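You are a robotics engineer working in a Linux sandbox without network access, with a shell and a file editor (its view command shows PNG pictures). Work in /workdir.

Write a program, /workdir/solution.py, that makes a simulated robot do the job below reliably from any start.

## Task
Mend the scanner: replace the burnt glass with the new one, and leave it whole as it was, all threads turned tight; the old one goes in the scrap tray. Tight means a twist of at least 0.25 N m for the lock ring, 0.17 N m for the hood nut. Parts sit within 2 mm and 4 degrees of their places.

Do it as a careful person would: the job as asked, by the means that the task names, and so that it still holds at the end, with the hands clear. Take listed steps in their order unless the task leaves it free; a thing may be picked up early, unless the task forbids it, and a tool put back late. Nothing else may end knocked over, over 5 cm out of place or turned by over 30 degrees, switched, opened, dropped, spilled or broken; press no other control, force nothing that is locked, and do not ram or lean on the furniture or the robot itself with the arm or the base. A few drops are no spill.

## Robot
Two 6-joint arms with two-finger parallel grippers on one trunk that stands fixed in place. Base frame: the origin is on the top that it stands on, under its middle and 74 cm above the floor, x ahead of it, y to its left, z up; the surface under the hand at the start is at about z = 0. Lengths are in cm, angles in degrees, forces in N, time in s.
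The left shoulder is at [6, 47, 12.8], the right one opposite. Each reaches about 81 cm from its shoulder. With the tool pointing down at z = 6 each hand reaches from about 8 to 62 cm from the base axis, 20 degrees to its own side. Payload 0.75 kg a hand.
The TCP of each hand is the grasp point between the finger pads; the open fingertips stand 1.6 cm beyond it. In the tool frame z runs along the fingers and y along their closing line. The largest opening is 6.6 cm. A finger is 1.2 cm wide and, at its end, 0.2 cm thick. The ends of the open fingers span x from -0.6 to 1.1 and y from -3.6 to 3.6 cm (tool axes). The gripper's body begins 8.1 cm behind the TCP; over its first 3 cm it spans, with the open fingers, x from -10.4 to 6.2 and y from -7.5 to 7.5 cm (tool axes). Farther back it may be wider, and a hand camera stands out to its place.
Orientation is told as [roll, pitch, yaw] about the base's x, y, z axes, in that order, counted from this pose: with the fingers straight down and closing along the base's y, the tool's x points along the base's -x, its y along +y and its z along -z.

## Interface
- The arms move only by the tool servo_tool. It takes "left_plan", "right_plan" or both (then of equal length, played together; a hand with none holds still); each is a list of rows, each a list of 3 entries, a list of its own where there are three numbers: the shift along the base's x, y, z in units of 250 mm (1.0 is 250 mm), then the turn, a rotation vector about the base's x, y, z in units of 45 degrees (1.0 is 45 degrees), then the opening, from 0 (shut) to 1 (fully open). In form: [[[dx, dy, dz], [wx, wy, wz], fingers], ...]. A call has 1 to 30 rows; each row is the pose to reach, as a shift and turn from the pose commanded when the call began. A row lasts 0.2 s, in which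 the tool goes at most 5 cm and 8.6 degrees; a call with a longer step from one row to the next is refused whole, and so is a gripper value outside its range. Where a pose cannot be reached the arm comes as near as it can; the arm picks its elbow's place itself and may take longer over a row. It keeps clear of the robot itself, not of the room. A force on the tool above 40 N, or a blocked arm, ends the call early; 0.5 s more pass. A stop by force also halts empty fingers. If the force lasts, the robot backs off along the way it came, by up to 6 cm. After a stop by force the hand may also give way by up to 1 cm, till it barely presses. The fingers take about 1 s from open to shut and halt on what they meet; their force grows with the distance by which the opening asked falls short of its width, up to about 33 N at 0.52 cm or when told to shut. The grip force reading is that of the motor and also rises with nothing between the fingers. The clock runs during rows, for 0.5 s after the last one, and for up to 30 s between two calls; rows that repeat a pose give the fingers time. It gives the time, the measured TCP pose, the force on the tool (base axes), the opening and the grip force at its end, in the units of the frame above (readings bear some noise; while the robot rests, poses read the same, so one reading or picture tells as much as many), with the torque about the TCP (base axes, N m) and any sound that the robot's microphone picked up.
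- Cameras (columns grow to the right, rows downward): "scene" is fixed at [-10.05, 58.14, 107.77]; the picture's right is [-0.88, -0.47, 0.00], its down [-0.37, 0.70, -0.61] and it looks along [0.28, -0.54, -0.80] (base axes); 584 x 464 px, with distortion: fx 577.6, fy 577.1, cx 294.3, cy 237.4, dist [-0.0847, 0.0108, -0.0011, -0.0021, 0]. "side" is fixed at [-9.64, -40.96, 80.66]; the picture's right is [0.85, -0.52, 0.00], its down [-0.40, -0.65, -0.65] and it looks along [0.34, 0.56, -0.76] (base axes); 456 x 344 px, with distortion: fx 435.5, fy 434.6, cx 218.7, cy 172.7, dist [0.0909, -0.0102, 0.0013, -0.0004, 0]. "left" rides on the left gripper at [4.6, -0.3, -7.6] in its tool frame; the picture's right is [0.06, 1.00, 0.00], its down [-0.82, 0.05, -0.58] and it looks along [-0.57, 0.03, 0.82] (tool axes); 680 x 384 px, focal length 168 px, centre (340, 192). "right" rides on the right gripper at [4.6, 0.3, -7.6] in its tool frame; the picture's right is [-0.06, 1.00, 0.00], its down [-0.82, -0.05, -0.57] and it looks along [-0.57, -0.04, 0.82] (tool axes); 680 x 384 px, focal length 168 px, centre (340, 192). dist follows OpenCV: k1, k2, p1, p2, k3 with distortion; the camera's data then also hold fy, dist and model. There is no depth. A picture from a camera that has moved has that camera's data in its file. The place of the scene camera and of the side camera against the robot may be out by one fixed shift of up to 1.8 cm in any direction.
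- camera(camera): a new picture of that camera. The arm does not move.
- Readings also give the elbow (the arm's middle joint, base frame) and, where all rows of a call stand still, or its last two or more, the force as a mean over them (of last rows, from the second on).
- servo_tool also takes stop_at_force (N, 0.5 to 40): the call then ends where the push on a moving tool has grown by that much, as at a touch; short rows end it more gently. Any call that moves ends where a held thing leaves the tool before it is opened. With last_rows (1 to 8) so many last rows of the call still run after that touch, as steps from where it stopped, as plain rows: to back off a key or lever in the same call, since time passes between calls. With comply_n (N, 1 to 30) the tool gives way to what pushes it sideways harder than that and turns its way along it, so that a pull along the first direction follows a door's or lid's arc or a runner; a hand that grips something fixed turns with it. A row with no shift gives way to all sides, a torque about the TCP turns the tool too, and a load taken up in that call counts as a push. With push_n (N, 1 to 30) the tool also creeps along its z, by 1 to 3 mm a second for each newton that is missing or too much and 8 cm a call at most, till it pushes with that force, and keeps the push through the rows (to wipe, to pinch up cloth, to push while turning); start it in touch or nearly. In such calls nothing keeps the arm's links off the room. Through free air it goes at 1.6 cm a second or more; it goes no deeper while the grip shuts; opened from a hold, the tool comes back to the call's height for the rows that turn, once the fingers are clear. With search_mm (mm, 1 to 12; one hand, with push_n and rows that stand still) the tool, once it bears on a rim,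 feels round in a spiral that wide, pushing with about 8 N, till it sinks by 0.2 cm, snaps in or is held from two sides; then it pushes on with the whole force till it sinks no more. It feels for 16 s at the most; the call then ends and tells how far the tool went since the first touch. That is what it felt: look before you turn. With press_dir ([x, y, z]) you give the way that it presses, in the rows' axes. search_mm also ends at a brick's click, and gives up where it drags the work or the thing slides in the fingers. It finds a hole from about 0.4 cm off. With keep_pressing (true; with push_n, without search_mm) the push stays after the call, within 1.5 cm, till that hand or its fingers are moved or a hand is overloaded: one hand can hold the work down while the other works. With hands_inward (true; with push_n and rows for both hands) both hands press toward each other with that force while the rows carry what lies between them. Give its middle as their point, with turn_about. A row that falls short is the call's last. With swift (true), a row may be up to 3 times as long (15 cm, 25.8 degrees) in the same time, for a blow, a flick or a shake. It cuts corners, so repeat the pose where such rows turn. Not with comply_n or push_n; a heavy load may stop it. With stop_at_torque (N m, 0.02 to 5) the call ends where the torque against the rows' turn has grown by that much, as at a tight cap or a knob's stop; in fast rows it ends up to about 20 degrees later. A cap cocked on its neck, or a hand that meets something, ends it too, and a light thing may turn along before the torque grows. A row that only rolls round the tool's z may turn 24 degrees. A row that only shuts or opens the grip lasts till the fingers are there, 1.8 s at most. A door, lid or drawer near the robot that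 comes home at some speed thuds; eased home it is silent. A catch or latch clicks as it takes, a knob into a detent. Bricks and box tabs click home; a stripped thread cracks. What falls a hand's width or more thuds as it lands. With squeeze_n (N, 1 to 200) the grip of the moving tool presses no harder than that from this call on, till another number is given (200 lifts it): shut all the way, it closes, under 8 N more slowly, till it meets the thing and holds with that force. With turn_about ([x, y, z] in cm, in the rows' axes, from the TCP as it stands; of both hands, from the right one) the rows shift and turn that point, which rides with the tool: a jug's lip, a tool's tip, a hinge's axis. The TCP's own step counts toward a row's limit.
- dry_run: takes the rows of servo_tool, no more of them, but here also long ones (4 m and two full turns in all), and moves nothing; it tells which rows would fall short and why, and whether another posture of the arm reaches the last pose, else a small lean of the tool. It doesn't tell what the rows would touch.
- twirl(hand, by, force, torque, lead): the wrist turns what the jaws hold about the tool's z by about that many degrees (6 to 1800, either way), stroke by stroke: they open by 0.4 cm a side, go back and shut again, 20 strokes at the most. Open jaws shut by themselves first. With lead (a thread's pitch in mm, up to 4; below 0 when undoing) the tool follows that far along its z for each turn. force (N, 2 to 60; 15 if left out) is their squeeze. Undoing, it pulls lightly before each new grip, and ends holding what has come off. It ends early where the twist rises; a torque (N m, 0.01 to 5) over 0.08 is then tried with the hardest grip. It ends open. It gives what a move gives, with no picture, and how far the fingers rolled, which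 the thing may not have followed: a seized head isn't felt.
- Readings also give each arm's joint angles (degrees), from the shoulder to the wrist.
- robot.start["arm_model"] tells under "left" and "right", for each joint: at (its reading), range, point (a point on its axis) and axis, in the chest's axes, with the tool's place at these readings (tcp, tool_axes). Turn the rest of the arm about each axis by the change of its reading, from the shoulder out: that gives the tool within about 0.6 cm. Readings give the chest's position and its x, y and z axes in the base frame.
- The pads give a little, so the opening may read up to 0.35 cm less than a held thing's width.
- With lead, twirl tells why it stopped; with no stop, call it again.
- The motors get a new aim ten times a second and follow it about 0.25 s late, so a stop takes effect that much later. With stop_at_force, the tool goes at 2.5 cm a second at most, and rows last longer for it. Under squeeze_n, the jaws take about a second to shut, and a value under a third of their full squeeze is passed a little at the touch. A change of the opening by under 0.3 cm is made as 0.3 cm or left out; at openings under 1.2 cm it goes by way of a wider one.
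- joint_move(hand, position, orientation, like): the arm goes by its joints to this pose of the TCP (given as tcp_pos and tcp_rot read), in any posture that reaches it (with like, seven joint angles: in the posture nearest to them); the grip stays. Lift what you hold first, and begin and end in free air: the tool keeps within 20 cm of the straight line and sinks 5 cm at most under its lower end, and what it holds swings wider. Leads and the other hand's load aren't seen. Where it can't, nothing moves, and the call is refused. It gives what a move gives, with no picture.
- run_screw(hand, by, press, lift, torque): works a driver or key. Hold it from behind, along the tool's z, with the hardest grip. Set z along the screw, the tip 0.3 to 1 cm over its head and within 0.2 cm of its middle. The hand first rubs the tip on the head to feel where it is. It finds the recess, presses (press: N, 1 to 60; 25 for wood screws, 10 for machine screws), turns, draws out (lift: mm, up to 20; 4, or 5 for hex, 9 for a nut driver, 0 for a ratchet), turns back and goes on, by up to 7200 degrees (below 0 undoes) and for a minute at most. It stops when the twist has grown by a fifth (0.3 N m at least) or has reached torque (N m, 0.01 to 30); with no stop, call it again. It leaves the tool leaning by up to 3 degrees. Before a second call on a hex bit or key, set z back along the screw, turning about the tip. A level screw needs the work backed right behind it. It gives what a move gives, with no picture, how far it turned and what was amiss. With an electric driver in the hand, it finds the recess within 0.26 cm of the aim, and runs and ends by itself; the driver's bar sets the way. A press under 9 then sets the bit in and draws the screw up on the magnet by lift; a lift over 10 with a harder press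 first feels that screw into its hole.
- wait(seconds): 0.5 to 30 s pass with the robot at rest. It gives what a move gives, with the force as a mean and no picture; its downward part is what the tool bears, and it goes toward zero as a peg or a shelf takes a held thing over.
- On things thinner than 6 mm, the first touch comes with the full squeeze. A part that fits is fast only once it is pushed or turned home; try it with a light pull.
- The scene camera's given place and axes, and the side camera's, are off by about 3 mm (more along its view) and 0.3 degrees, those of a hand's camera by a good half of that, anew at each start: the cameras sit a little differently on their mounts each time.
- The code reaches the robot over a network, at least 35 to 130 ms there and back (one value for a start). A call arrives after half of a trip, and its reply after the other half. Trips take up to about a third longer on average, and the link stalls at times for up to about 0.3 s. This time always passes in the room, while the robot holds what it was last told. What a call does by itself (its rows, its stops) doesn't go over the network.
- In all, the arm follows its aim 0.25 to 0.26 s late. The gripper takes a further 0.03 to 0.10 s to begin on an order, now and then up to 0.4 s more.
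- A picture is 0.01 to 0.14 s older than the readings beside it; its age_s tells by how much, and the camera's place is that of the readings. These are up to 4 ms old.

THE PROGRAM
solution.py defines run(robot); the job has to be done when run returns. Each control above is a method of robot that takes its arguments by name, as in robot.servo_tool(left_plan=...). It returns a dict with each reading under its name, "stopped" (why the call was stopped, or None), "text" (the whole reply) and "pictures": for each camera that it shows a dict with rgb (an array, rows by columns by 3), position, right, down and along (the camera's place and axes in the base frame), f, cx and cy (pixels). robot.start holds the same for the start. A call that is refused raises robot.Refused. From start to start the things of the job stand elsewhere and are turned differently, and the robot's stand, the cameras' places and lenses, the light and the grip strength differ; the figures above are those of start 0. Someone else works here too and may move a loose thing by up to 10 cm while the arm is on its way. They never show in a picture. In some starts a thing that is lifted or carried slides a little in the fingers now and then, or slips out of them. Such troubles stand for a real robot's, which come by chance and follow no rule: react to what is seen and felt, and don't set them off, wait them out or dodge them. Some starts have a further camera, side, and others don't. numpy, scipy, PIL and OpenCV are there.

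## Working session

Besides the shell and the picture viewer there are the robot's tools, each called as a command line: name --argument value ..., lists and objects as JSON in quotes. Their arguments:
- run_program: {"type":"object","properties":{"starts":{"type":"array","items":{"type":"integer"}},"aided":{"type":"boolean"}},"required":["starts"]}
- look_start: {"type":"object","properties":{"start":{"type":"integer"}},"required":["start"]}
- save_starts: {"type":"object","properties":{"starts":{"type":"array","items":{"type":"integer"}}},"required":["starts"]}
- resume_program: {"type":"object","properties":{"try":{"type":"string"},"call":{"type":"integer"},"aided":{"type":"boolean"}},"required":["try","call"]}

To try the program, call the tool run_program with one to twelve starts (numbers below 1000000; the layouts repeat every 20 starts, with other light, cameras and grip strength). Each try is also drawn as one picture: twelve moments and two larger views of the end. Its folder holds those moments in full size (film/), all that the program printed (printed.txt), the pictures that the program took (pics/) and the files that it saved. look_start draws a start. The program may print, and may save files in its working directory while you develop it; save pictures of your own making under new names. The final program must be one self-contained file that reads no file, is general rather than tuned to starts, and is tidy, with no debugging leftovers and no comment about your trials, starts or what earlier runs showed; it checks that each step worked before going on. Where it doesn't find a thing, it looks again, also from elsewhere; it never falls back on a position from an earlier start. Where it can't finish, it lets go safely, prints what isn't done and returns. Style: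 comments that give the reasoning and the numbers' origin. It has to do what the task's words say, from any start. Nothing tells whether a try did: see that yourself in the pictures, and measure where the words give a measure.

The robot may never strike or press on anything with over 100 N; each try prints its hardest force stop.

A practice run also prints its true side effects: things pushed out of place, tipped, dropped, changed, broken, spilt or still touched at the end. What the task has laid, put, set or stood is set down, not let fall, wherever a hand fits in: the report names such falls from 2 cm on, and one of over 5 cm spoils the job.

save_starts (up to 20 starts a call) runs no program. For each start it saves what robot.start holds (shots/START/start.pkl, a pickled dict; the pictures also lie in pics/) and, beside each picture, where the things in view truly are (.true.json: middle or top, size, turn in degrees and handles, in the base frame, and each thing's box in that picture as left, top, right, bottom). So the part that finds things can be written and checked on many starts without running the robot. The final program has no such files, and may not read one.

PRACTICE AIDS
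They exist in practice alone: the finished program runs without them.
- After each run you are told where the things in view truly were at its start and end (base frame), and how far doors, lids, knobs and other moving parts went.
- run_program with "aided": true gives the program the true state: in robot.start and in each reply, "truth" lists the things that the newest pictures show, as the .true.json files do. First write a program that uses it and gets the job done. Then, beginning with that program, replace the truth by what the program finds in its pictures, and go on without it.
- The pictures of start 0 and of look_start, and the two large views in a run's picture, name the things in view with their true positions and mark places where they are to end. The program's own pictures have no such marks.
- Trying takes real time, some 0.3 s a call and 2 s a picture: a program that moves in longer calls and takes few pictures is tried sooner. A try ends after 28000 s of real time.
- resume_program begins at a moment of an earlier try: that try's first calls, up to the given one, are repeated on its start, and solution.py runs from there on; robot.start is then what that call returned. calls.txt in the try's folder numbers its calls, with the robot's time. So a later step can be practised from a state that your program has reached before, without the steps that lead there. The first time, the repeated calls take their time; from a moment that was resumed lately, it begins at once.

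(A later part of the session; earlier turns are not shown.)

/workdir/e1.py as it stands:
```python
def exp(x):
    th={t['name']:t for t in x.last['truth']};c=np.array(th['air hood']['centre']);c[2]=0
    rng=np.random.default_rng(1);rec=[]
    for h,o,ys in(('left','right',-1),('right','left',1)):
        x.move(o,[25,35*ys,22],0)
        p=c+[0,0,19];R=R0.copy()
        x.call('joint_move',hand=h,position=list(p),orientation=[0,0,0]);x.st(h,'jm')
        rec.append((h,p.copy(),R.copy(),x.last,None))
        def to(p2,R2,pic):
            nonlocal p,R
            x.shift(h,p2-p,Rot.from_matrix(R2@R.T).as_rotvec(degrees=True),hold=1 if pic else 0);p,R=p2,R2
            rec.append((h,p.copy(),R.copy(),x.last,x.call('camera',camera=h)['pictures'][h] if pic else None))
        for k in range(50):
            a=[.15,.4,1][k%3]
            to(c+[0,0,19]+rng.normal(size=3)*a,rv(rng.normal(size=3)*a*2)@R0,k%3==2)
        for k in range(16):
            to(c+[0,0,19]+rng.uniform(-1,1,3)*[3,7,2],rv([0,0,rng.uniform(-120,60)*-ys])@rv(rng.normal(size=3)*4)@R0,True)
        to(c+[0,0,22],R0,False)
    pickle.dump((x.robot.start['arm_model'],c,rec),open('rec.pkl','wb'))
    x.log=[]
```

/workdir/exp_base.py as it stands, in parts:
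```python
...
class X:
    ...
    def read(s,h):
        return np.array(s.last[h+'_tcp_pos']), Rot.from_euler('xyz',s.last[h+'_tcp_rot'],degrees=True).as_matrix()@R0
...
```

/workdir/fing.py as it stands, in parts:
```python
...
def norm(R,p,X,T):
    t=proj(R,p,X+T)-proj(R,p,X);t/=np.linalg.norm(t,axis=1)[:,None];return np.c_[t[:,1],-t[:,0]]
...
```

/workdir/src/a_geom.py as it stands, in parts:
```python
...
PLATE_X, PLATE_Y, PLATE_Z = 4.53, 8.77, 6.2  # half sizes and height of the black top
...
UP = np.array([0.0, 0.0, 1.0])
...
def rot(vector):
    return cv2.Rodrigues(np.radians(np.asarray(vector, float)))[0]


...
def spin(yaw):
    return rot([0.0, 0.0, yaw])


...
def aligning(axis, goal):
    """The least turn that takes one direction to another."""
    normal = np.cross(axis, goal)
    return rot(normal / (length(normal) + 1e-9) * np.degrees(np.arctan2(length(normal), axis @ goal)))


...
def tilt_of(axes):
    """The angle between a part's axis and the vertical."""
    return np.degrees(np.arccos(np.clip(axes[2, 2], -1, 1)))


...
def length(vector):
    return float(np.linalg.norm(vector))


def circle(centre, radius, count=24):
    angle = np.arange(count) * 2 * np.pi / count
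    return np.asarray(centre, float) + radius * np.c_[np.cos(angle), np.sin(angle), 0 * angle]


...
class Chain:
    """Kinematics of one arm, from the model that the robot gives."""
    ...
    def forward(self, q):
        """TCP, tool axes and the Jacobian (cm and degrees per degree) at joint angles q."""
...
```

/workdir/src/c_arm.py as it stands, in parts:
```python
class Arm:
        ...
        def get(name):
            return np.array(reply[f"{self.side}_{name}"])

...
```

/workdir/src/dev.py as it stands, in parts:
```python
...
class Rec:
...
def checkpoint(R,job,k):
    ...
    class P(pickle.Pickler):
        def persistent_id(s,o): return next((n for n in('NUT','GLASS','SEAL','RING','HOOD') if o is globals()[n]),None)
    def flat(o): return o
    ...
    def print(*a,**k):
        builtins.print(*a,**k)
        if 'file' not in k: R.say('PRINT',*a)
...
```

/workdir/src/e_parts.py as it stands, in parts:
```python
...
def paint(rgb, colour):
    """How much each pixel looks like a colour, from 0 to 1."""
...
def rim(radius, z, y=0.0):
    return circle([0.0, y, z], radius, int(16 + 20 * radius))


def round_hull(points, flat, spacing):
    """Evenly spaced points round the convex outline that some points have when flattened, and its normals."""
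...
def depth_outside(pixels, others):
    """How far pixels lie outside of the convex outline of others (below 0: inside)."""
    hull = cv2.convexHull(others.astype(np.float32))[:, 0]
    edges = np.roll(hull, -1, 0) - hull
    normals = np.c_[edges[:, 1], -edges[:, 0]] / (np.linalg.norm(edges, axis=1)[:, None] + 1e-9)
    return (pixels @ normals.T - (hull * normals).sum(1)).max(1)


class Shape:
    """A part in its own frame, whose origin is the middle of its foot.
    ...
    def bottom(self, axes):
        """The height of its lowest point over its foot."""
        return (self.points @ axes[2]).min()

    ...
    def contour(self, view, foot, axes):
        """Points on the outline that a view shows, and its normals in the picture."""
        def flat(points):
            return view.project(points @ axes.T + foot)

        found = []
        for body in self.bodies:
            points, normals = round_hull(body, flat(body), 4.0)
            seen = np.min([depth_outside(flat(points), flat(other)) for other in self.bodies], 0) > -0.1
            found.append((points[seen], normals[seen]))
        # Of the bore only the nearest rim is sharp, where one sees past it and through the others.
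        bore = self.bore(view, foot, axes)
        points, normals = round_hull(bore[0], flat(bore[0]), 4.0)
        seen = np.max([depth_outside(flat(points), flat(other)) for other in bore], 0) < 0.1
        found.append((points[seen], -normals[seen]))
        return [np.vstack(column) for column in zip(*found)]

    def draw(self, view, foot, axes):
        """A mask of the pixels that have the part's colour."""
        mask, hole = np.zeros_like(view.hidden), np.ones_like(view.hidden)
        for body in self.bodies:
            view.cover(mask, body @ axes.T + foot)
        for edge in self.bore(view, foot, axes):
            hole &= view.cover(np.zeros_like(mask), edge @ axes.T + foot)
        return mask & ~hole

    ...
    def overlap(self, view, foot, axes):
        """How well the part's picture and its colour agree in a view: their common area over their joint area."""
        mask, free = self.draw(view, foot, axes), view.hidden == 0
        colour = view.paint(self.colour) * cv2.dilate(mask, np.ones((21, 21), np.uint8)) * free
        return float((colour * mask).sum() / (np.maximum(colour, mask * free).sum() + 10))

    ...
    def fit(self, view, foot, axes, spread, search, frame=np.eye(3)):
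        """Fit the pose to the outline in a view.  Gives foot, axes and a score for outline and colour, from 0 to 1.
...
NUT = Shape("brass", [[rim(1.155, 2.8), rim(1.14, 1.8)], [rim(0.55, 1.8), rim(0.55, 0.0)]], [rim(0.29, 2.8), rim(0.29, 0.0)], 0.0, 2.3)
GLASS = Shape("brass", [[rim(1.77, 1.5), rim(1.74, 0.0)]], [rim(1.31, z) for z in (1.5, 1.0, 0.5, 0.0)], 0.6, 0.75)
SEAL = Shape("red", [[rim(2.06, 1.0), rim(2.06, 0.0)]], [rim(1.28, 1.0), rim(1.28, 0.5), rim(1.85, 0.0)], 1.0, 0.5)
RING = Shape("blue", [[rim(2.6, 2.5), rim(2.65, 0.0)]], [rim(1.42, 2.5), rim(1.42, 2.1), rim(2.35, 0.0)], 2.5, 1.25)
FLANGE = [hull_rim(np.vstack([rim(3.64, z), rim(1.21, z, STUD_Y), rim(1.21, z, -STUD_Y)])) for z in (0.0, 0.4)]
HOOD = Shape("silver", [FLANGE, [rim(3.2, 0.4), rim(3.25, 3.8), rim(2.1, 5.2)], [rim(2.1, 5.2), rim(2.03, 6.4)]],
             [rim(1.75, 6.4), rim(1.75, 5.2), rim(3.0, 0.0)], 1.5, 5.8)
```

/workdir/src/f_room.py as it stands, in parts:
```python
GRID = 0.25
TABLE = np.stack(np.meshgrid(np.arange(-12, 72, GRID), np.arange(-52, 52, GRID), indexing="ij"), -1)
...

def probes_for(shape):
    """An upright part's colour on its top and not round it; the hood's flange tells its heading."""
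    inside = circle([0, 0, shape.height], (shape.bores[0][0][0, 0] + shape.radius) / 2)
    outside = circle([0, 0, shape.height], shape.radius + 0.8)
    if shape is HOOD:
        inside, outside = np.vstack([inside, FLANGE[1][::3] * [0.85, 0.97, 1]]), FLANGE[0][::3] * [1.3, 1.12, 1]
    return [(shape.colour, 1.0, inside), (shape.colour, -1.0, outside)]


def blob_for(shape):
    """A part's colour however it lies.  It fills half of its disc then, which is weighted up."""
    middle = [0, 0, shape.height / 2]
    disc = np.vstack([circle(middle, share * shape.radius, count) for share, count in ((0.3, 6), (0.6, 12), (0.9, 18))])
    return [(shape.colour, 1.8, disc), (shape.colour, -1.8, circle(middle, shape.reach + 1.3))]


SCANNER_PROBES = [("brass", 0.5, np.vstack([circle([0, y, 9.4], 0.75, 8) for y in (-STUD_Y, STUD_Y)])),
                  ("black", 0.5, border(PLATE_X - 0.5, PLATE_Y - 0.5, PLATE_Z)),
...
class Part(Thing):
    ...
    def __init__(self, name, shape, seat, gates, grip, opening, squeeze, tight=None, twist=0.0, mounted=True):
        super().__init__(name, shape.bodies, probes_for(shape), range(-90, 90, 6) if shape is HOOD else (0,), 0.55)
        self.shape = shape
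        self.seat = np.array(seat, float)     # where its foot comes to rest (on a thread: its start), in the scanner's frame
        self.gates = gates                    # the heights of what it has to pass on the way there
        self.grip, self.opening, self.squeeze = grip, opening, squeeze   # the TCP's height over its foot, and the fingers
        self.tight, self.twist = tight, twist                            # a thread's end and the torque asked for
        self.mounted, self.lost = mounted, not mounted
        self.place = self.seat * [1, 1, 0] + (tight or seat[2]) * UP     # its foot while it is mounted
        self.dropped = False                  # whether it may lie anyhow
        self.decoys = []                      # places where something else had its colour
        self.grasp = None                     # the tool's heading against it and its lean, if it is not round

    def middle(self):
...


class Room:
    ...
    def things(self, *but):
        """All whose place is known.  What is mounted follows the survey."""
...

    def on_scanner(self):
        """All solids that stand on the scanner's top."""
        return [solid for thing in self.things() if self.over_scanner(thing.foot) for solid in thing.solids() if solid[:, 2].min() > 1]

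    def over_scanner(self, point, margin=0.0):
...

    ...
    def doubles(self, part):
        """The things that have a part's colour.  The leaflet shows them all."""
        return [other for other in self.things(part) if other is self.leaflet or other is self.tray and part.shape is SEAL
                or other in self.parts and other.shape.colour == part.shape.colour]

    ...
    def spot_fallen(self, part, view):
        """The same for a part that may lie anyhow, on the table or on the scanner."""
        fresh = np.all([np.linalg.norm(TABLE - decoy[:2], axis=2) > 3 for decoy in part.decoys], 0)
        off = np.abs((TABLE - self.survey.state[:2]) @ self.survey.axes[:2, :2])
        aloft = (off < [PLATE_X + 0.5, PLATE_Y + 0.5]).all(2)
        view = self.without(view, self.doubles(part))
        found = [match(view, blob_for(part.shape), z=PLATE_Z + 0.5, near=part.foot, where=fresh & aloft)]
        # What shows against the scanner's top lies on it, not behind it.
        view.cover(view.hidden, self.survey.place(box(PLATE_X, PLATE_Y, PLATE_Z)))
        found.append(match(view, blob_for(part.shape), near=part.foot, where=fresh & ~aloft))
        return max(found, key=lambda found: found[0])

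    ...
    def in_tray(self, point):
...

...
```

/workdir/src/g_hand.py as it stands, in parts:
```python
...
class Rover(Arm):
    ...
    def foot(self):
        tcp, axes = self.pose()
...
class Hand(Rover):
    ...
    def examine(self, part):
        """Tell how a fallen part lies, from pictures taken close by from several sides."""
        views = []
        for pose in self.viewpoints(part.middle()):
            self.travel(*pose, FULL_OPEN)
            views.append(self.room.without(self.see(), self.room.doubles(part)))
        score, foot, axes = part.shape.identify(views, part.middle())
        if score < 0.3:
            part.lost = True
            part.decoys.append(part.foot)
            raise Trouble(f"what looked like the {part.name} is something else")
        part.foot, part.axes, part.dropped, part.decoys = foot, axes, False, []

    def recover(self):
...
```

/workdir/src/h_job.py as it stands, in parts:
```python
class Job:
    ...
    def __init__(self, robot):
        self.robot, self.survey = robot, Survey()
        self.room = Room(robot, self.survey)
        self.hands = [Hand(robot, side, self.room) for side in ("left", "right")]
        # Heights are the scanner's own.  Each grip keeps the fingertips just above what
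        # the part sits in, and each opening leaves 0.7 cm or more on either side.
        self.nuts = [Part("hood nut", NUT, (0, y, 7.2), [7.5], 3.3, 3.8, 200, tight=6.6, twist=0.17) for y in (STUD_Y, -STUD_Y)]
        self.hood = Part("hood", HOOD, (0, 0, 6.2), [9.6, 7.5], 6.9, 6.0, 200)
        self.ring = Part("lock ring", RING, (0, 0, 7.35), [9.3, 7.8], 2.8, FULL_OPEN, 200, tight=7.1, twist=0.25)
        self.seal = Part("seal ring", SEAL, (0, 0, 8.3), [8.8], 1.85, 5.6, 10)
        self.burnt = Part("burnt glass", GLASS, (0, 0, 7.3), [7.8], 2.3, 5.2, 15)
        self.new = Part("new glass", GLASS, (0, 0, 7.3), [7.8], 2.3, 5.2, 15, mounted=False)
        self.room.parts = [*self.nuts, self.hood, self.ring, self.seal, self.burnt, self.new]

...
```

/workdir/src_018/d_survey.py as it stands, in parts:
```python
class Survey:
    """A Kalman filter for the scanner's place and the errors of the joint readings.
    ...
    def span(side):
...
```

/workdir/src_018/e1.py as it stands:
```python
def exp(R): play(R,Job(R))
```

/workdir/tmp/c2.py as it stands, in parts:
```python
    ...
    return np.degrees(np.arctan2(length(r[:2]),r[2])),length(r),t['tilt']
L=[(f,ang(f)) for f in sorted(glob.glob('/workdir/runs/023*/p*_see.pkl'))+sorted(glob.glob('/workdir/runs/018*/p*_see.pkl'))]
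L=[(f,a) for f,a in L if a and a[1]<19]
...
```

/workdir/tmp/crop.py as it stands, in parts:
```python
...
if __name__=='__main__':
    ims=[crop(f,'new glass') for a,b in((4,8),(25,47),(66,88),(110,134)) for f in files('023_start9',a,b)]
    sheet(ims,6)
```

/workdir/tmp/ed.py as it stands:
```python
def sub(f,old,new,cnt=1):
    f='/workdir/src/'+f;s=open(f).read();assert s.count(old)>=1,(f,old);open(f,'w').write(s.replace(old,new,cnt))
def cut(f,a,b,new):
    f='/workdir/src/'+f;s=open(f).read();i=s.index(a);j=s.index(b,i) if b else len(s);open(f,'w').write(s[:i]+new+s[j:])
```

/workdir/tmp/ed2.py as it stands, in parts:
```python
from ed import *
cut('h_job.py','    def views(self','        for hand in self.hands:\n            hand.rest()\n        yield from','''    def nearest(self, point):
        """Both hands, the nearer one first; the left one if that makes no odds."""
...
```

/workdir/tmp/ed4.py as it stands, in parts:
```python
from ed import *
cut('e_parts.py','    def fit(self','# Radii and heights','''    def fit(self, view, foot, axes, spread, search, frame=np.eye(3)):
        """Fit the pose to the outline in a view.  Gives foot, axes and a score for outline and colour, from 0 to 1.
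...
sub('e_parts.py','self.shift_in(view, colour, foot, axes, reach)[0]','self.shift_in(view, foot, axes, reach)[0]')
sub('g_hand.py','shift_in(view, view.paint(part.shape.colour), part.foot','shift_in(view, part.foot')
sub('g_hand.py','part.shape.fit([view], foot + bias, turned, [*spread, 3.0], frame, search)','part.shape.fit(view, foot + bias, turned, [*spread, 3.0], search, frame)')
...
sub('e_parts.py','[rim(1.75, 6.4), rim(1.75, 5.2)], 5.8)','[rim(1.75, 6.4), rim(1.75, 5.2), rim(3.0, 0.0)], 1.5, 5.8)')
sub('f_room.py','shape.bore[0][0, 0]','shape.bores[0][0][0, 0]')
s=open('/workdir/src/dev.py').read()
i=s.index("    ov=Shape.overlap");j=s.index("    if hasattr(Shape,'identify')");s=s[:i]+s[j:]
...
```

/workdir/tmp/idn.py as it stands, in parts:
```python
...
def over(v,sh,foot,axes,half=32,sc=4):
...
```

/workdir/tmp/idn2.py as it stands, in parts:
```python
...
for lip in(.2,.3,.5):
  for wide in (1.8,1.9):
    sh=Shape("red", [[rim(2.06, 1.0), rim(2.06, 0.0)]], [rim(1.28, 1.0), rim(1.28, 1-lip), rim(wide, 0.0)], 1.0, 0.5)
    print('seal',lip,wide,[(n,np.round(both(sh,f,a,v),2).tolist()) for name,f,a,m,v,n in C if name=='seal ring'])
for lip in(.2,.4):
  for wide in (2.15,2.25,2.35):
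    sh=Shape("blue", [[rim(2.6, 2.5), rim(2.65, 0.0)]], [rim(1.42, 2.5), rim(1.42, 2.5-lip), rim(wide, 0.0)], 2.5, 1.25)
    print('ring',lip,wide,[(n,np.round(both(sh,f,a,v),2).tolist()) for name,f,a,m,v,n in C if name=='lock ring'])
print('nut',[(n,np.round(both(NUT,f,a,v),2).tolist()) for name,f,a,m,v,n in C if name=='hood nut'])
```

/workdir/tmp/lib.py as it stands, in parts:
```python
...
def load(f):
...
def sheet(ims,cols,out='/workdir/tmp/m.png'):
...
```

```bash
cd /workdir/tmp; cat > ed5.py <<'EOF'
from ed import *
sub('e_parts.py','''        # Of the bore only the nearest rim is sharp, where one sees past it and through the others.
        bore = self.bore(view, foot, axes)
        points, normals = round_hull(bore[0], flat(bore[0]), 4.0)''','''        # Of the bore only the nearest narrow rim is sharp, where one sees past it and through the others.
        bore = self.bore(view, foot, axes)
        edge = min(bore, key=lambda edge: edge[0, 0])
        points, normals = round_hull(edge, flat(edge), 4.0)''')
sub('e_parts.py','rim(1.28, 0.5), rim(1.85, 0.0)','rim(1.28, 0.7), rim(1.82, 0.0)')
sub('e_parts.py','rim(2.35, 0.0)','rim(2.27, 0.0)')
EOF
python3 ed5.py; cd ..; ./build.sh e1.py; cd tmp; sed -i 's/for lip in(.2,.4):/for lip in(.3,):/; s/for wide in (1.8,1.9)/for wide in (1.82,)/; s/for wide in (2.15,2.25,2.35)/for wide in (2.27,)/' idn2.py; python3 idn2.py
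cat > beh.py <<'EOF'
# scores of upright parts on the table in the pictures of earlier runs, and the score of wrong poses
from crop import *
SH={'hood nut':NUT,'seal ring':SEAL,'lock ring':RING,'new glass':GLASS,'burnt glass':GLASS,'air hood':HOOD}
R={}
for f in sorted(glob.glob('/workdir/runs/018*/p*_see.pkl')):
    d=pickle.load(open(f,'rb'));ch=Chain.__new__(Chain);ch.__dict__=d['chain'];tcp,A,_=ch.forward(d['q']+d['state'][Survey.span(d['hand'])][:6])
    for t in d['truth']:
        if t['name'] in SH and length((np.array(t['centre'])-tcp)[:2])<1.5 and tcp[2]-t['centre'][2]<11 and t['tilt']<3:
            sh=SH[t['name']];v=load(f)[0];foot=np.array(t['centre'])-sh.height/2*UP
            F,T,s=sh.fit(v,foot,spin(t['yaw']+90),[1,1,.2,.5,.5,3],20)
            R.setdefault((t['name'],'table' if foot[2]<1 else 'seat'),[]).append((s,sh.overlap(v,F,T),f))
for k,v in sorted(R.items()):
    s=np.array([x[:2] for x in v]);print(k,len(v),'score',np.percentile(s[:,0],[0,5,50]),'overlap',np.percentile(s[:,1],[0,5,50]),min(v)[2][14:])
EOF
python3 beh.py
```

```text
seal 0.2 1.82 [(46, [0.94, 0.86]), (86, [0.86, 0.64]), (132, [0.92, 0.86]), (176, [0.95, 0.83]), (215, [0.91, 0.74])]
seal 0.3 1.82 [(46, [0.94, 0.86]), (86, [0.86, 0.63]), (132, [0.92, 0.86]), (176, [0.95, 0.83]), (215, [0.91, 0.75])]
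seal 0.5 1.82 [(46, [0.93, 0.86]), (86, [0.81, 0.64]), (132, [0.91, 0.86]), (176, [0.93, 0.83]), (215, [0.93, 0.77])]
ring 0.3 2.27 [(253, [0.89, 0.89]), (291, [0.91, 0.76]), (341, [0.91, 0.9]), (383, [0.92, 0.83])]
nut [(426, [0.71, 0.43]), (467, [0.84, 0.5]), (512, [0.71, 0.43]), (558, [0.85, 0.53])]
('air hood', 'seat') 21 score [0.93 0.95 0.96] overlap [0.89 0.9  0.91] 018_start14/p0143_see.pkl
('air hood', 'table') 45 score [0.85 0.86 0.92] overlap [0.81 0.82 0.89] 018_start2/p0396_see.pkl
('burnt glass', 'seat') 47 score [0.01 0.02 0.17] overlap [0.01 0.01 0.17] 018_start5/p0152_see.pkl
('burnt glass', 'table') 17 score [0.57 0.58 0.66] overlap [0.47 0.48 0.53] 018_start2/p0273_see.pkl
('hood nut', 'seat') 29 score [0.85 0.85 0.9 ] overlap [0.78 0.8  0.83] 018_start5/p0017_see.pkl
('hood nut', 'table') 64 score [0.68 0.72 0.8 ] overlap [0.74 0.75 0.79] 018_start2/p0151_see.pkl
('lock ring', 'seat') 33 score [0.12 0.12 0.14] overlap [0.11 0.12 0.14] 018_start13/p0144_see.pkl
('lock ring', 'table') 34 score [0.77 0.83 0.88] overlap [0.82 0.85 0.89] 018_start7/p0324_see.pkl
('new glass', 'seat') 32 score [0.   0.   0.13] overlap [0.   0.   0.11] 018_start14/p0417_see.pkl
('new glass', 'table') 17 score [0.82 0.83 0.88] overlap [0.8  0.8  0.84] 018_start8/p0314_see.pkl
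('seal ring', 'seat') 57 score [0.06 0.08 0.14] overlap [0.03 0.05 0.14] 018_start9/p0421_see.pkl
('seal ring', 'table') 34 score [0.81 0.87 0.93] overlap [0.86 0.86 0.89] 018_start12/p0248_see.pkl
```

```bash
cd /workdir/tmp; cat > c3.py <<'EOF'
from idn import *
ims=[]
for f in sorted(glob.glob('/workdir/runs/018*/p*.pkl')):
    d=pickle.load(open(f,'rb'));ch=Chain.__new__(Chain);ch.__dict__=d['chain'];tcp,A,_=ch.forward(d['q']+d['state'][Survey.span(d['hand'])][:6])
    for t in d['truth']:
        if t['name']=='burnt glass' and length((np.array(t['centre'])-tcp)[:2])<1.5 and tcp[2]-t['centre'][2]<8 and (t['centre'][2]<2 or 'burnt' in f):
            v=load(f)[0];F,T,s=GLASS.fit(v,np.array(t['centre'])-.75*UP,np.eye(3),[1,1,.2,.5,.5,3],20)
            im=over(v,GLASS,F,T,40,2);cv2.putText(im,f'{s:.2f} {GLASS.overlap(v,F,T):.2f}',(3,14),0,.5,(255,255,255))
            v.rgb=np.repeat(v.paint('brass')[...,None],3,2)*140;ims.append(np.vstack([im,over(v,GLASS,F,T,40,2)]))
sheet(ims[::2][:20],10)
EOF
python3 c3.py
```

```text
(no output)
```

View /workdir/tmp/m.png

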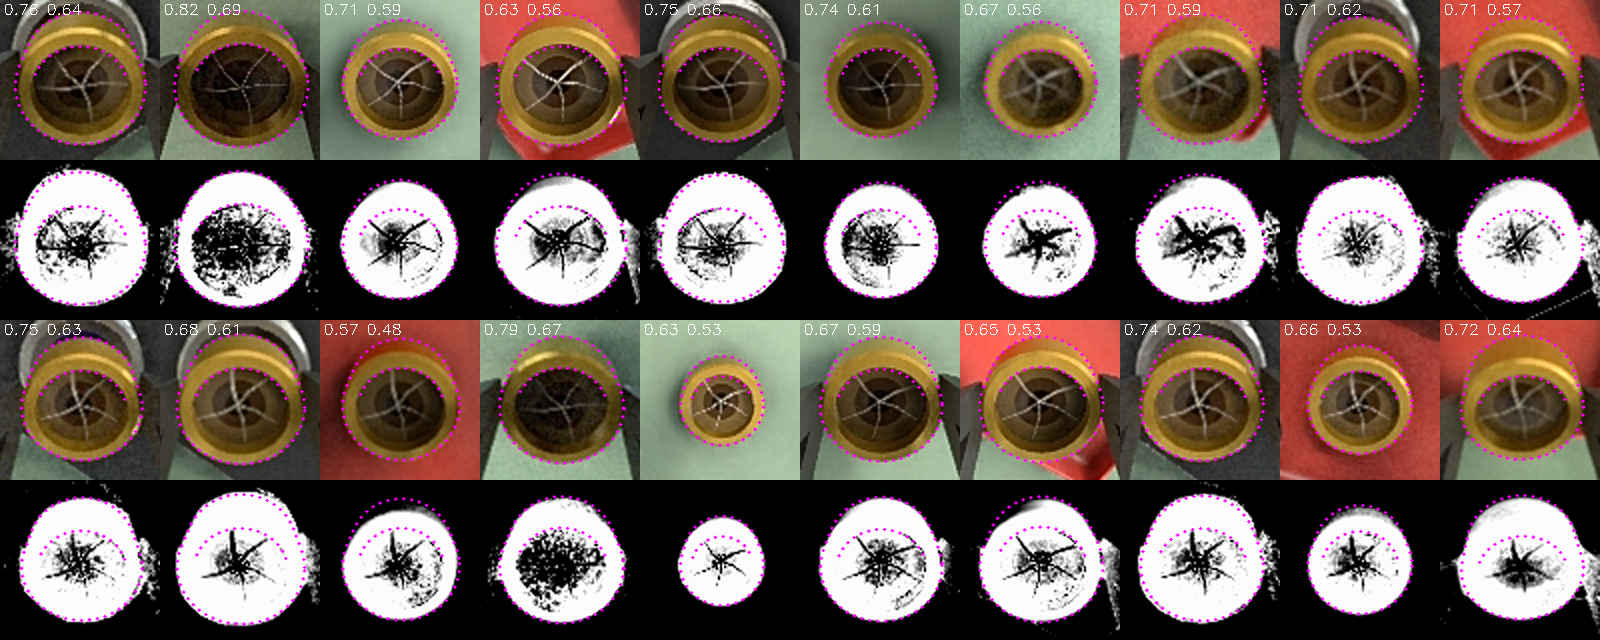

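```bash
cd /workdir/tmp; cat > ed6.py <<'EOF'
from ed import *
sub('e_parts.py','''        edge = min(bore, key=lambda edge: edge[0, 0])
        points, normals = round_hull(edge, flat(edge), 4.0)
        seen = np.max([depth_outside(flat(points), flat(other)) for other in bore], 0) < 0.1
        found.append((points[seen], -normals[seen]))
''','''        for edge in sorted(bore, key=lambda edge: edge[0, 0])[:1]:
            points, normals = round_hull(edge, flat(edge), 4.0)
            seen = np.max([depth_outside(flat(points), flat(other)) for other in bore], 0) < 0.1
            found.append((points[seen], -normals[seen]))
''')
sub('e_parts.py','np.ones_like(view.hidden)','np.full_like(view.hidden, any(self.bores))')
sub('e_parts.py','SEAL = Shape','BURNT = Shape("brass", [GLASS.bodies], [], 0.0, 0.75)           # its pane is as brown as brass\nSEAL = Shape')
sub('h_job.py','"burnt glass", GLASS','"burnt glass", BURNT')
cut('f_room.py','def probes_for(shape):','def blob_for','')
sub('f_room.py','SCANNER_PROBES = [','GLASS_PROBES = [("brass", 1.0, circle([0, 0, 1.5], 1.54)), ("brass", -1.0, circle([0, 0, 1.5], 2.57))]\nSCANNER_PROBES = [')
sub('f_room.py','shape.bodies, probes_for(shape), range(-90, 90, 6) if shape is HOOD else (0,), 0.55)','shape.bodies, GLASS_PROBES if shape is GLASS else None, sure=0.55)')
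sub('f_room.py','''        return [other for other in self.things(part) if other is self.leaflet or other is self.tray and part.shape is SEAL
                or other in self.parts and other.shape.colour == part.shape.colour]''','''        alike = {SEAL: [self.tray], HOOD: [self.body]}.get(part.shape, [])
        return [self.leaflet, *alike] + [other for other in self.things(part)
                                         if other in self.parts and other.shape.colour == part.shape.colour]''')
sub('f_room.py','''        fresh = np.all([np.linalg.norm(TABLE - decoy[:2], axis=2) > 3 for decoy in part.decoys], 0)
''','''        fresh = cv2.distanceTransform(np.uint8(~self.green), cv2.DIST_L2, 3) * GRID < 7
        for decoy in part.decoys:
            fresh &= np.linalg.norm(TABLE - decoy[:2], axis=2) > 3
''')
sub('f_room.py','''    def on_scanner(self)''','''    def floor(self, point):
        return PLATE_Z if self.over_scanner(point, 0.5) and point[2] > 4 else 0.4 if self.in_tray(point) else 0.0

    def on_scanner(self)''')
sub('g_hand.py','''        part.foot, part.axes, part.dropped, part.decoys = foot, axes, False, []
''','''        middle, floor = foot + axes @ part.shape.centre, self.room.floor(foot)
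        if part.shape in (GLASS, BURNT) and tilt_of(axes) > 90:      # a glass is the same either way up
            axes = axes @ rot([0, 180, 0])
        flat = aligning(axes[:, 2], np.sign(axes[2, 2]) * UP) @ axes
        if abs(axes[2, 2]) > 0.96 and middle[2] - (flat @ part.shape.centre)[2] + part.shape.bottom(flat) < floor + 0.5:
            axes = flat
        foot = middle - axes @ part.shape.centre
        if foot[2] + part.shape.bottom(axes) < floor + 0.5:
            foot[2] = floor - part.shape.bottom(axes)
        part.foot, part.axes, part.dropped, part.decoys = foot, axes, False, []
''')
s=open('/workdir/src/dev.py').read()
s=s.replace("('NUT','GLASS',","('NUT','GLASS','BURNT',")
open('/workdir/src/dev.py','w').write(s)
EOF
python3 ed6.py; cd ..; ./build.sh e1.py; cd tmp; python3 mock.py 0 3 2>&1 | cut -c1-200
```

```text
0 170 1494 8
3 183 1562 10
```

run_program --starts '[3,8,10,13,5,6,15,16,23,28,30,33]' --aided true

```text
start 3: the program ran to its end; ended at 1207 s after 705 calls; force stops 0; side effects: none; picture: runs/025_start3/film.png
truly, at the start (base frame, cm): new glass middle [18.3, 28.1, 0.8], turned 143.0 degrees; seal ring middle [24.5, 10.0, 8.8], turned -90.0 degrees; air hood middle [24.5, 10.0, 9.4], turned -90.0 degrees; lock ring middle [24.5, 10.0, 8.3], turned -90.0 degrees; hood nut middle [24.5, 17.0, 8.0], turned -90.0 degrees; hood nut middle [24.5, 3.0, 8.0], turned -90.0 degrees; burnt glass middle [24.5, 10.0, 8.0], turned -90.0 degrees; scrap tray top [24.0, -22.3, 0.4], turned -67.0 degrees; leaflet middle [50.9, 16.4, 13.3], turned -96.0 degrees; scrap tray middle [24.0, -22.3, 1.3], turned -67.0 degrees
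truly, at the end (base frame, cm): new glass middle [24.5, 10.0, 8.0], turned 143.0 degrees; air hood middle [24.5, 10.0, 9.4], turned -90.0 degrees; lock ring middle [24.5, 10.0, 8.3], turned -11.0 degrees; hood nut middle [24.5, 17.0, 8.0], turned -45.0 degrees; hood nut middle [24.5, 3.0, 8.0], turned 94.0 degrees; burnt glass middle [24.1, -22.2, 1.2], turned -149.0 degrees; scrap tray top [24.1, -22.2, 0.4], turned -67.0 degrees; scrap tray middle [24.1, -22.2, 1.3], turned -67.0 degrees; leaflet middle [50.9, 16.4, 13.3], turned -96.0 degrees
the new glass has moved; trying again
stopped in row 2 (left hand): the held thing left the tool; the commanded pose is now the measured one; trying again
stopped in row 7 (left hand): the held thing left the tool; the commanded pose is now the measured one; trying again

start 8: the program ran to its end; ended at 1161 s after 707 calls; force stops 0; side effects: none; picture: runs/025_start8/film.png
truly, at the start (base frame, cm): new glass middle [21.2, 16.2, 0.8], turned 74.0 degrees; seal ring middle [19.5, 0.0, 8.8], turned -90.0 degrees; air hood middle [19.5, 0.0, 9.4], turned -90.0 degrees; lock ring middle [19.5, 0.0, 8.3], turned -90.0 degrees; hood nut middle [19.5, 7.0, 8.0], turned -90.0 degrees; hood nut middle [19.5, -7.0, 8.0], turned -90.0 degrees; burnt glass middle [19.5, 0.0, 8.0], turned -90.0 degrees; scrap tray top [19.9, -31.1, 0.4], turned -78.0 degrees; leaflet middle [45.0, 1.1, 13.3], turned -81.0 degrees; scrap tray middle [19.9, -31.1, 1.3], turned -78.0 degrees
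truly, at the end (base frame, cm): new glass middle [19.5, 0.1, 8.0], turned 135.0 degrees; seal ring middle [19.5, 0.1, 8.8], turned -61.0 degrees; air hood middle [19.4, 0.1, 9.4], turned 90.0 degrees; lock ring middle [19.5, 0.0, 8.3], turned -31.0 degrees; hood nut middle [19.5, 7.0, 8.0], turned -147.0 degrees; hood nut middle [19.5, -7.0, 8.0], turned -31.0 degrees; burnt glass middle [19.8, -31.0, 1.2], turned -91.0 degrees; scrap tray top [19.9, -31.1, 0.4], turned -78.0 degrees; scrap tray middle [19.9, -31.1, 1.3], turned -78.0 degrees
stopped in row 1 (left hand): the held thing left the tool; the commanded pose is now the measured one; trying again
stopped in row 6 (left hand): the held thing left the tool; the commanded pose is now the measured one; trying again

start 10: the program ran to its end; ended at 1017 s after 637 calls; force stops 0; side effects: none; picture: runs/025_start10/film.png
truly, at the start (base frame, cm): new glass middle [0.9, 19.3, 0.8], turned -155.0 degrees; air hood middle [14.5, 10.0, 9.4], turned -90.0 degrees; lock ring middle [14.5, 10.0, 8.3], turned -90.0 degrees; hood nut middle [14.5, 17.0, 8.0], turned -90.0 degrees; hood nut middle [14.5, 3.0, 8.0], turned -90.0 degrees; burnt glass middle [14.5, 10.0, 8.0], turned -90.0 degrees; scrap tray top [29.4, -18.3, 0.4], turned -104.0 degrees; leaflet middle [39.5, 13.8, 13.3], turned -94.0 degrees; scrap tray middle [29.4, -18.3, 1.3], turned -104.0 degrees
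truly, at the end (base frame, cm): new glass middle [14.5, 10.1, 8.0], turned -95.0 degrees; air hood middle [14.5, 10.1, 9.4], turned -90.0 degrees; lock ring middle [14.5, 10.0, 8.3], turned -54.0 degrees; hood nut middle [14.5, 17.0, 8.0], turned 161.0 degrees; hood nut middle [14.5, 3.0, 8.0], turned 160.0 degrees; burnt glass middle [29.5, -18.3, 1.2], turned -164.0 degrees; scrap tray top [29.4, -18.2, 0.4], turned -104.0 degrees; leaflet middle [39.5, 13.8, 13.3], turned -94.0 degrees; scrap tray middle [29.4, -18.2, 1.3], turned -104.0 degrees

start 13: the program ran to its end; ended at 1061 s after 648 calls; force stops 0; side effects: none; picture: runs/025_start13/film.png
truly, at the start (base frame, cm): new glass middle [31.8, 33.8, 0.8], turned 56.0 degrees; air hood middle [24.5, 5.0, 9.4], turned -90.0 degrees; lock ring middle [24.5, 5.0, 8.3], turned -90.0 degrees; hood nut middle [24.5, 12.0, 8.0], turned -90.0 degrees; hood nut middle [24.5, -2.0, 8.0], turned -90.0 degrees; burnt glass middle [24.5, 5.0, 8.0], turned -90.0 degrees; scrap tray top [43.0, -14.1, 0.4], turned -122.0 degrees; leaflet middle [46.8, 18.8, 13.3], turned -89.0 degrees
truly, at the end (base frame, cm): new glass middle [24.5, 5.0, 8.0], turned 161.0 degrees; air hood middle [24.5, 5.0, 9.4], turned -90.0 degrees; lock ring middle [24.5, 5.0, 8.3], turned -37.0 degrees; hood nut middle [24.5, 12.0, 8.0], turned -56.0 degrees; hood nut middle [24.5, -2.0, 8.0], turned -62.0 degrees; burnt glass middle [43.0, -14.1, 1.2], turned -105.0 degrees; scrap tray top [43.1, -14.1, 0.4], turned -122.0 degrees; leaflet middle [46.8, 18.8, 13.3], turned -89.0 degrees; scrap tray middle [43.1, -14.1, 1.3], turned -122.0 degrees
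the hood is not where it was; trying again
stopped in row 7 (left hand): the held thing left the tool; the commanded pose is now the measured one; trying again

start 5: the program ran to its end; ended at 1025 s after 594 calls; force stops 0; side effects: none; picture: runs/025_start5/film.png
truly, at the start (base frame, cm): new glass middle [11.0, 13.7, 0.8], turned -162.0 degrees; seal ring middle [14.5, 0.0, 8.8], turned -90.0 degrees; air hood middle [14.5, 0.0, 9.4], turned -90.0 degrees; lock ring middle [14.5, 0.0, 8.3], turned -90.0 degrees; hood nut middle [14.5, 7.0, 8.0], turned -90.0 degrees; hood nut middle [14.5, -7.0, 8.0], turned -90.0 degrees; burnt glass middle [14.5, 0.0, 8.0], turned -90.0 degrees; scrap tray top [35.0, -25.0, 0.4], turned -86.0 degrees; leaflet middle [38.9, 16.8, 13.3], turned -101.0 degrees; scrap tray middle [35.0, -25.0, 1.3], turned -86.0 degrees
truly, at the end (base frame, cm): new glass middle [14.5, 0.0, 8.0], turned -131.0 degrees; seal ring middle [14.5, 0.1, 8.8], turned 149.0 degrees; air hood middle [14.5, 0.1, 9.4], turned -90.0 degrees; lock ring middle [14.5, 0.0, 8.3], turned 9.0 degrees; hood nut middle [14.5, 7.0, 8.0], turned -15.0 degrees; hood nut middle [14.5, -7.0, 8.0], turned -56.0 degrees; burnt glass middle [35.0, -25.2, 1.2], turned -91.0 degrees; scrap tray top [35.0, -25.0, 0.4], turned -86.0 degrees; leaflet middle [38.9, 16.8, 13.3], turned -101.0 degrees; scrap tray middle [35.0, -25.0, 1.3], turned -86.0 degrees

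start 6: the program ran to its end; ended at 1060 s after 614 calls; force stops 0; side effects: none; picture: runs/025_start6/film.png
truly, at the start (base frame, cm): new glass middle [11.7, 22.7, 0.8], turned -103.0 degrees; seal ring middle [29.5, 10.0, 8.8], turned -90.0 degrees; air hood middle [29.5, 10.0, 9.4], turned -90.0 degrees; lock ring middle [29.5, 10.0, 8.3], turned -90.0 degrees; hood nut middle [29.5, 17.0, 8.0], turned -90.0 degrees; hood nut middle [29.5, 3.0, 8.0], turned -90.0 degrees; burnt glass middle [29.5, 10.0, 8.0], turned -90.0 degrees; scrap tray top [31.3, -20.1, 0.4], turned -111.0 degrees; leaflet middle [53.4, 23.9, 13.3], turned -71.0 degrees; scrap tray middle [31.3, -20.1, 1.3], turned -111.0 degrees
truly, at the end (base frame, cm): new glass middle [29.5, 10.0, 8.0], turned -72.0 degrees; seal ring middle [29.6, 9.9, 8.8], turned 14.0 degrees; air hood middle [29.5, 10.1, 9.4], turned -90.0 degrees; lock ring middle [29.5, 10.0, 8.3], turned -37.0 degrees; hood nut middle [29.5, 17.0, 8.0], turned 116.0 degrees; hood nut middle [29.5, 3.0, 8.0], turned 172.0 degrees; burnt glass middle [31.5, -20.1, 1.2], turned -166.0 degrees; scrap tray top [31.3, -20.1, 0.4], turned -111.0 degrees; leaflet middle [53.4, 23.9, 13.3], turned -71.0 degrees; scrap tray middle [31.3, -20.1, 1.3], turned -111.0 degrees

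start 15: the program ran to its end; ended at 1027 s after 579 calls; force stops 0; side effects: none; picture: runs/025_start15/film.png
truly, at the start (base frame, cm): new glass middle [13.9, 1.8, 0.8], turned -151.0 degrees; seal ring middle [24.5, 0.0, 8.8], turned -90.0 degrees; air hood middle [24.5, 0.0, 9.4], turned -90.0 degrees; lock ring middle [24.5, 0.0, 8.3], turned -90.0 degrees; hood nut middle [24.5, 7.0, 8.0], turned -90.0 degrees; hood nut middle [24.5, -7.0, 8.0], turned -90.0 degrees; burnt glass middle [24.5, 0.0, 8.0], turned -90.0 degrees; scrap tray top [27.9, -19.0, 0.4], turned -93.0 degrees; scrap tray middle [27.9, -19.0, 1.3], turned -93.0 degrees; leaflet middle [55.1, 4.2, 13.3], turned -91.0 degrees
truly, at the end (base frame, cm): new glass middle [24.5, 0.0, 8.0], turned 164.0 degrees; seal ring middle [24.5, 0.1, 8.8], turned 60.0 degrees; air hood middle [24.5, 0.0, 9.4], turned -90.0 degrees; lock ring middle [24.5, 0.0, 8.3], turned 125.0 degrees; hood nut middle [24.5, 7.0, 8.0], turned -36.0 degrees; hood nut middle [24.5, -7.0, 8.0], turned 132.0 degrees; burnt glass middle [28.0, -19.1, 1.2], turned -90.0 degrees; scrap tray top [27.9, -19.0, 0.4], turned -93.0 degrees; scrap tray middle [27.9, -19.0, 1.3], turned -93.0 degrees
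the hood is not where it was; trying again

start 16: the program ran to its end; ended at 997 s after 578 calls; force stops 0; side effects: none; picture: runs/025_start16/film.png
truly, at the start (base frame, cm): new glass middle [4.0, 12.8, 0.8], turned -156.0 degrees; air hood middle [19.5, 10.0, 9.4], turned -90.0 degrees; lock ring middle [19.5, 10.0, 8.3], turned -90.0 degrees; hood nut middle [19.5, 17.0, 8.0], turned -90.0 degrees; hood nut middle [19.5, 3.0, 8.0], turned -90.0 degrees; burnt glass middle [19.5, 10.0, 8.0], turned -90.0 degrees; scrap tray top [17.1, -11.9, 0.4], turned -58.0 degrees; leaflet middle [43.7, 20.5, 13.3], turned -73.0 degrees
truly, at the end (base frame, cm): new glass middle [19.5, 10.0, 8.0], turned 85.0 degrees; air hood middle [19.5, 10.1, 9.4], turned -90.0 degrees; lock ring middle [19.5, 10.0, 8.3], turned -100.0 degrees; hood nut middle [19.5, 17.0, 8.0], turned -35.0 degrees; hood nut middle [19.5, 3.0, 8.0], turned 4.0 degrees; burnt glass middle [17.1, -11.9, 1.2], turned -120.0 degrees; scrap tray top [17.1, -11.8, 0.4], turned -58.0 degrees; leaflet middle [43.7, 20.5, 13.3], turned -73.0 degrees

start 23: the program ran to its end; ended at 1004 s after 585 calls; force stops 0; side effects: none; picture: runs/025_start23/film.png
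truly, at the start (base frame, cm): new glass middle [18.3, 28.1, 0.8], turned 143.0 degrees; seal ring middle [24.5, 10.0, 8.8], turned -90.0 degrees; air hood middle [24.5, 10.0, 9.4], turned -90.0 degrees; lock ring middle [24.5, 10.0, 8.3], turned -90.0 degrees; hood nut middle [24.5, 17.0, 8.0], turned -90.0 degrees; hood nut middle [24.5, 3.0, 8.0], turned -90.0 degrees; burnt glass middle [24.5, 10.0, 8.0], turned -90.0 degrees; scrap tray top [24.1, -22.2, 0.4], turned -67.0 degrees; leaflet middle [50.9, 16.4, 13.3], turned -96.0 degrees; scrap tray middle [24.1, -22.2, 1.3], turned -67.0 degrees
truly, at the end (base frame, cm): new glass middle [24.5, 10.0, 8.0], turned 142.0 degrees; seal ring middle [24.5, 10.0, 8.8], turned 90.0 degrees; air hood middle [24.5, 10.1, 9.4], turned -90.0 degrees; lock ring middle [24.5, 10.0, 8.3], turned -49.0 degrees; hood nut middle [24.5, 17.0, 8.0], turned 100.0 degrees; hood nut middle [24.5, 3.0, 8.0], turned 163.0 degrees; burnt glass middle [24.3, -22.4, 1.2], turned -149.0 degrees; scrap tray top [24.1, -22.2, 0.4], turned -67.0 degrees; scrap tray middle [24.1, -22.2, 1.3], turned -67.0 degrees; leaflet middle [50.9, 16.4, 13.3], turned -96.0 degrees

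start 28: the program ran to its end; ended at 1052 s after 608 calls; force stops 0; side effects: none; picture: runs/025_start28/film.png
truly, at the start (base frame, cm): new glass middle [21.2, 16.2, 0.8], turned 74.0 degrees; seal ring middle [19.5, 0.0, 8.8], turned -90.0 degrees; air hood middle [19.5, 0.0, 9.4], turned -90.0 degrees; lock ring middle [19.5, 0.0, 8.3], turned -90.0 degrees; hood nut middle [19.5, 7.0, 8.0], turned -90.0 degrees; hood nut middle [19.5, -7.0, 8.0], turned -90.0 degrees; burnt glass middle [19.5, 0.0, 8.0], turned -90.0 degrees; scrap tray top [19.9, -31.1, 0.4], turned -78.0 degrees; leaflet middle [45.0, 1.1, 13.3], turned -81.0 degrees; scrap tray middle [19.9, -31.1, 1.3], turned -78.0 degrees
truly, at the end (base frame, cm): new glass middle [19.5, 0.0, 8.0], turned 105.0 degrees; seal ring middle [19.6, 0.0, 8.8], turned -61.0 degrees; air hood middle [19.5, 0.1, 9.4], turned -90.0 degrees; lock ring middle [19.5, 0.0, 8.3], turned -145.0 degrees; hood nut middle [19.5, 7.0, 8.0], turned -7.0 degrees; hood nut middle [19.5, -7.0, 8.0], turned -26.0 degrees; burnt glass middle [20.1, -31.0, 1.2], turned -91.0 degrees; scrap tray top [19.9, -31.1, 0.4], turned -78.0 degrees; scrap tray middle [19.9, -31.1, 1.3], turned -78.0 degrees

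start 30: the program ran to its end; ended at 1007 s after 621 calls; force stops 0; side effects: none; picture: runs/025_start30/film.png
truly, at the start (base frame, cm): new glass middle [0.9, 19.3, 0.8], turned -155.0 degrees; air hood middle [14.5, 10.0, 9.4], turned -90.0 degrees; lock ring middle [14.5, 10.0, 8.3], turned -90.0 degrees; hood nut middle [14.5, 17.0, 8.0], turned -90.0 degrees; hood nut middle [14.5, 3.0, 8.0], turned -90.0 degrees; burnt glass middle [14.5, 10.0, 8.0], turned -90.0 degrees; scrap tray top [29.4, -18.3, 0.4], turned -104.0 degrees; leaflet middle [39.5, 13.8, 13.3], turned -94.0 degrees; scrap tray middle [29.4, -18.3, 1.3], turned -104.0 degrees
truly, at the end (base frame, cm): new glass middle [14.5, 10.0, 8.0], turned -169.0 degrees; air hood middle [14.4, 10.0, 9.4], turned -90.0 degrees; lock ring middle [14.5, 10.0, 8.3], turned -9.0 degrees; hood nut middle [14.5, 17.0, 8.0], turned -24.0 degrees; hood nut middle [14.5, 3.0, 8.0], turned 57.0 degrees; burnt glass middle [29.4, -18.1, 1.2], turned -165.0 degrees; scrap tray top [29.4, -18.2, 0.4], turned -104.0 degrees; leaflet middle [39.5, 13.8, 13.3], turned -94.0 degrees; scrap tray middle [29.4, -18.2, 1.3], turned -104.0 degrees

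start 33: the program crashed; ended at 0 s after 0 calls; force stops 0; side effects: none; picture: runs/025_start33/film.png
truly, at the start (base frame, cm): new glass middle [31.8, 33.8, 0.8], turned 56.0 degrees; seal ring middle [24.5, 5.0, 8.8], turned -90.0 degrees; air hood middle [24.5, 5.0, 9.4], turned -90.0 degrees; lock ring middle [24.5, 5.0, 8.3], turned -90.0 degrees; hood nut middle [24.5, 12.0, 8.0], turned -90.0 degrees; hood nut middle [24.5, -2.0, 8.0], turned -90.0 degrees; burnt glass middle [24.5, 5.0, 8.0], turned -90.0 degrees; scrap tray top [43.0, -14.1, 0.4], turned -122.0 degrees; leaflet middle [46.8, 18.8, 13.3], turned -89.0 degrees; scrap tray middle [43.0, -14.1, 1.3], turned -122.0 degrees
truly, at the end (base frame, cm): new glass middle [31.8, 33.8, 0.8], turned 56.0 degrees; seal ring middle [24.5, 5.0, 8.8], turned -90.0 degrees; air hood middle [24.5, 5.0, 9.4], turned -90.0 degrees; lock ring middle [24.5, 5.0, 8.3], turned -90.0 degrees; hood nut middle [24.5, 12.0, 8.0], turned -90.0 degrees; hood nut middle [24.5, -2.0, 8.0], turned -90.0 degrees; burnt glass middle [24.5, 5.0, 8.0], turned -90.0 degrees; scrap tray top [43.0, -14.1, 0.4], turned -122.0 degrees; leaflet middle [46.8, 18.8, 13.3], turned -89.0 degrees; scrap tray middle [43.0, -14.1, 1.3], turned -122.0 degrees
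Traceback (most recent call last):
  File "solution.py", line 1965, in run
    try: exp(R)
         ~~~^^^
  File "solution.py", line 1967, in exp
    def exp(R): play(R,Job(R))
                       ~~~^^^
  File "solution.py", line 1646, in __init__
    self.hands = [Hand(robot, side, self.room) for side in ("left", "right")]
                  ~~~~^^^^^^^^^^^^^^^^^^^^^^^^
  File "solution.py", line 1079, in __init__
    super().__init__(robot, side, room.survey)
    ~~~~~~~~~~~~~~~~^^^^^^^^^^^^^^^^^^^^^^^^^^
  File "solution.py", line 306, in __init__
    self.sag = self.command - self.q
               ~~~~~~~~~~~~~^~~~~~~~
TypeError: unsupported operand type(s) for -: 'NoneType' and 'float'
```

save_starts --starts '[33,34,35,36,37,38,39,40,41,42,43,44,45,46,47,48,49,50,51,52]'

```text
shots/33: start.pkl, pics/000_scene.true.json, pics/000_right.true.json, pics/000_left.true.json, pics/000_side.true.json
shots/34: start.pkl, pics/000_scene.true.json, pics/000_right.true.json, pics/000_left.true.json, pics/000_side.true.json
shots/35: start.pkl, pics/000_scene.true.json, pics/000_right.true.json, pics/000_left.true.json, pics/000_side.true.json
shots/36: start.pkl, pics/000_scene.true.json, pics/000_right.true.json, pics/000_left.true.json, pics/000_side.true.json
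shots/37: start.pkl, pics/000_scene.true.json, pics/000_right.true.json, pics/000_left.true.json, pics/000_side.true.json
shots/38: start.pkl, pics/000_scene.true.json, pics/000_right.true.json, pics/000_left.true.json, pics/000_side.true.json
shots/39: start.pkl, pics/000_scene.true.json, pics/000_right.true.json, pics/000_left.true.json, pics/000_side.true.json
shots/40: start.pkl, pics/000_scene.true.json, pics/000_right.true.json, pics/000_left.true.json, pics/000_side.true.json
shots/41: start.pkl, pics/000_scene.true.json, pics/000_right.true.json, pics/000_left.true.json, pics/000_side.true.json
shots/42: start.pkl, pics/000_scene.true.json, pics/000_right.true.json, pics/000_left.true.json, pics/000_side.true.json
shots/43: start.pkl, pics/000_scene.true.json, pics/000_right.true.json, pics/000_left.true.json, pics/000_side.true.json
shots/44: start.pkl, pics/000_scene.true.json, pics/000_right.true.json, pics/000_left.true.json, pics/000_side.true.json
shots/45: start.pkl, pics/000_scene.true.json, pics/000_right.true.json, pics/000_left.true.json, pics/000_side.true.json
shots/46: start.pkl, pics/000_scene.true.json, pics/000_right.true.json, pics/000_left.true.json, pics/000_side.true.json
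shots/47: start.pkl, pics/000_scene.true.json, pics/000_right.true.json, pics/000_left.true.json, pics/000_side.true.json
shots/48: start.pkl, pics/000_scene.true.json, pics/000_right.true.json, pics/000_left.true.json, pics/000_side.true.json
shots/49: start.pkl, pics/000_scene.true.json, pics/000_right.true.json, pics/000_left.true.json, pics/000_side.true.json
shots/50: start.pkl, pics/000_scene.true.json, pics/000_right.true.json, pics/000_left.true.json, pics/000_side.true.json
shots/51: start.pkl, pics/000_scene.true.json, pics/000_right.true.json, pics/000_left.true.json, pics/000_side.true.json
shots/52: start.pkl, pics/000_scene.true.json, pics/000_right.true.json, pics/000_left.true.json, pics/000_side.true.json
```

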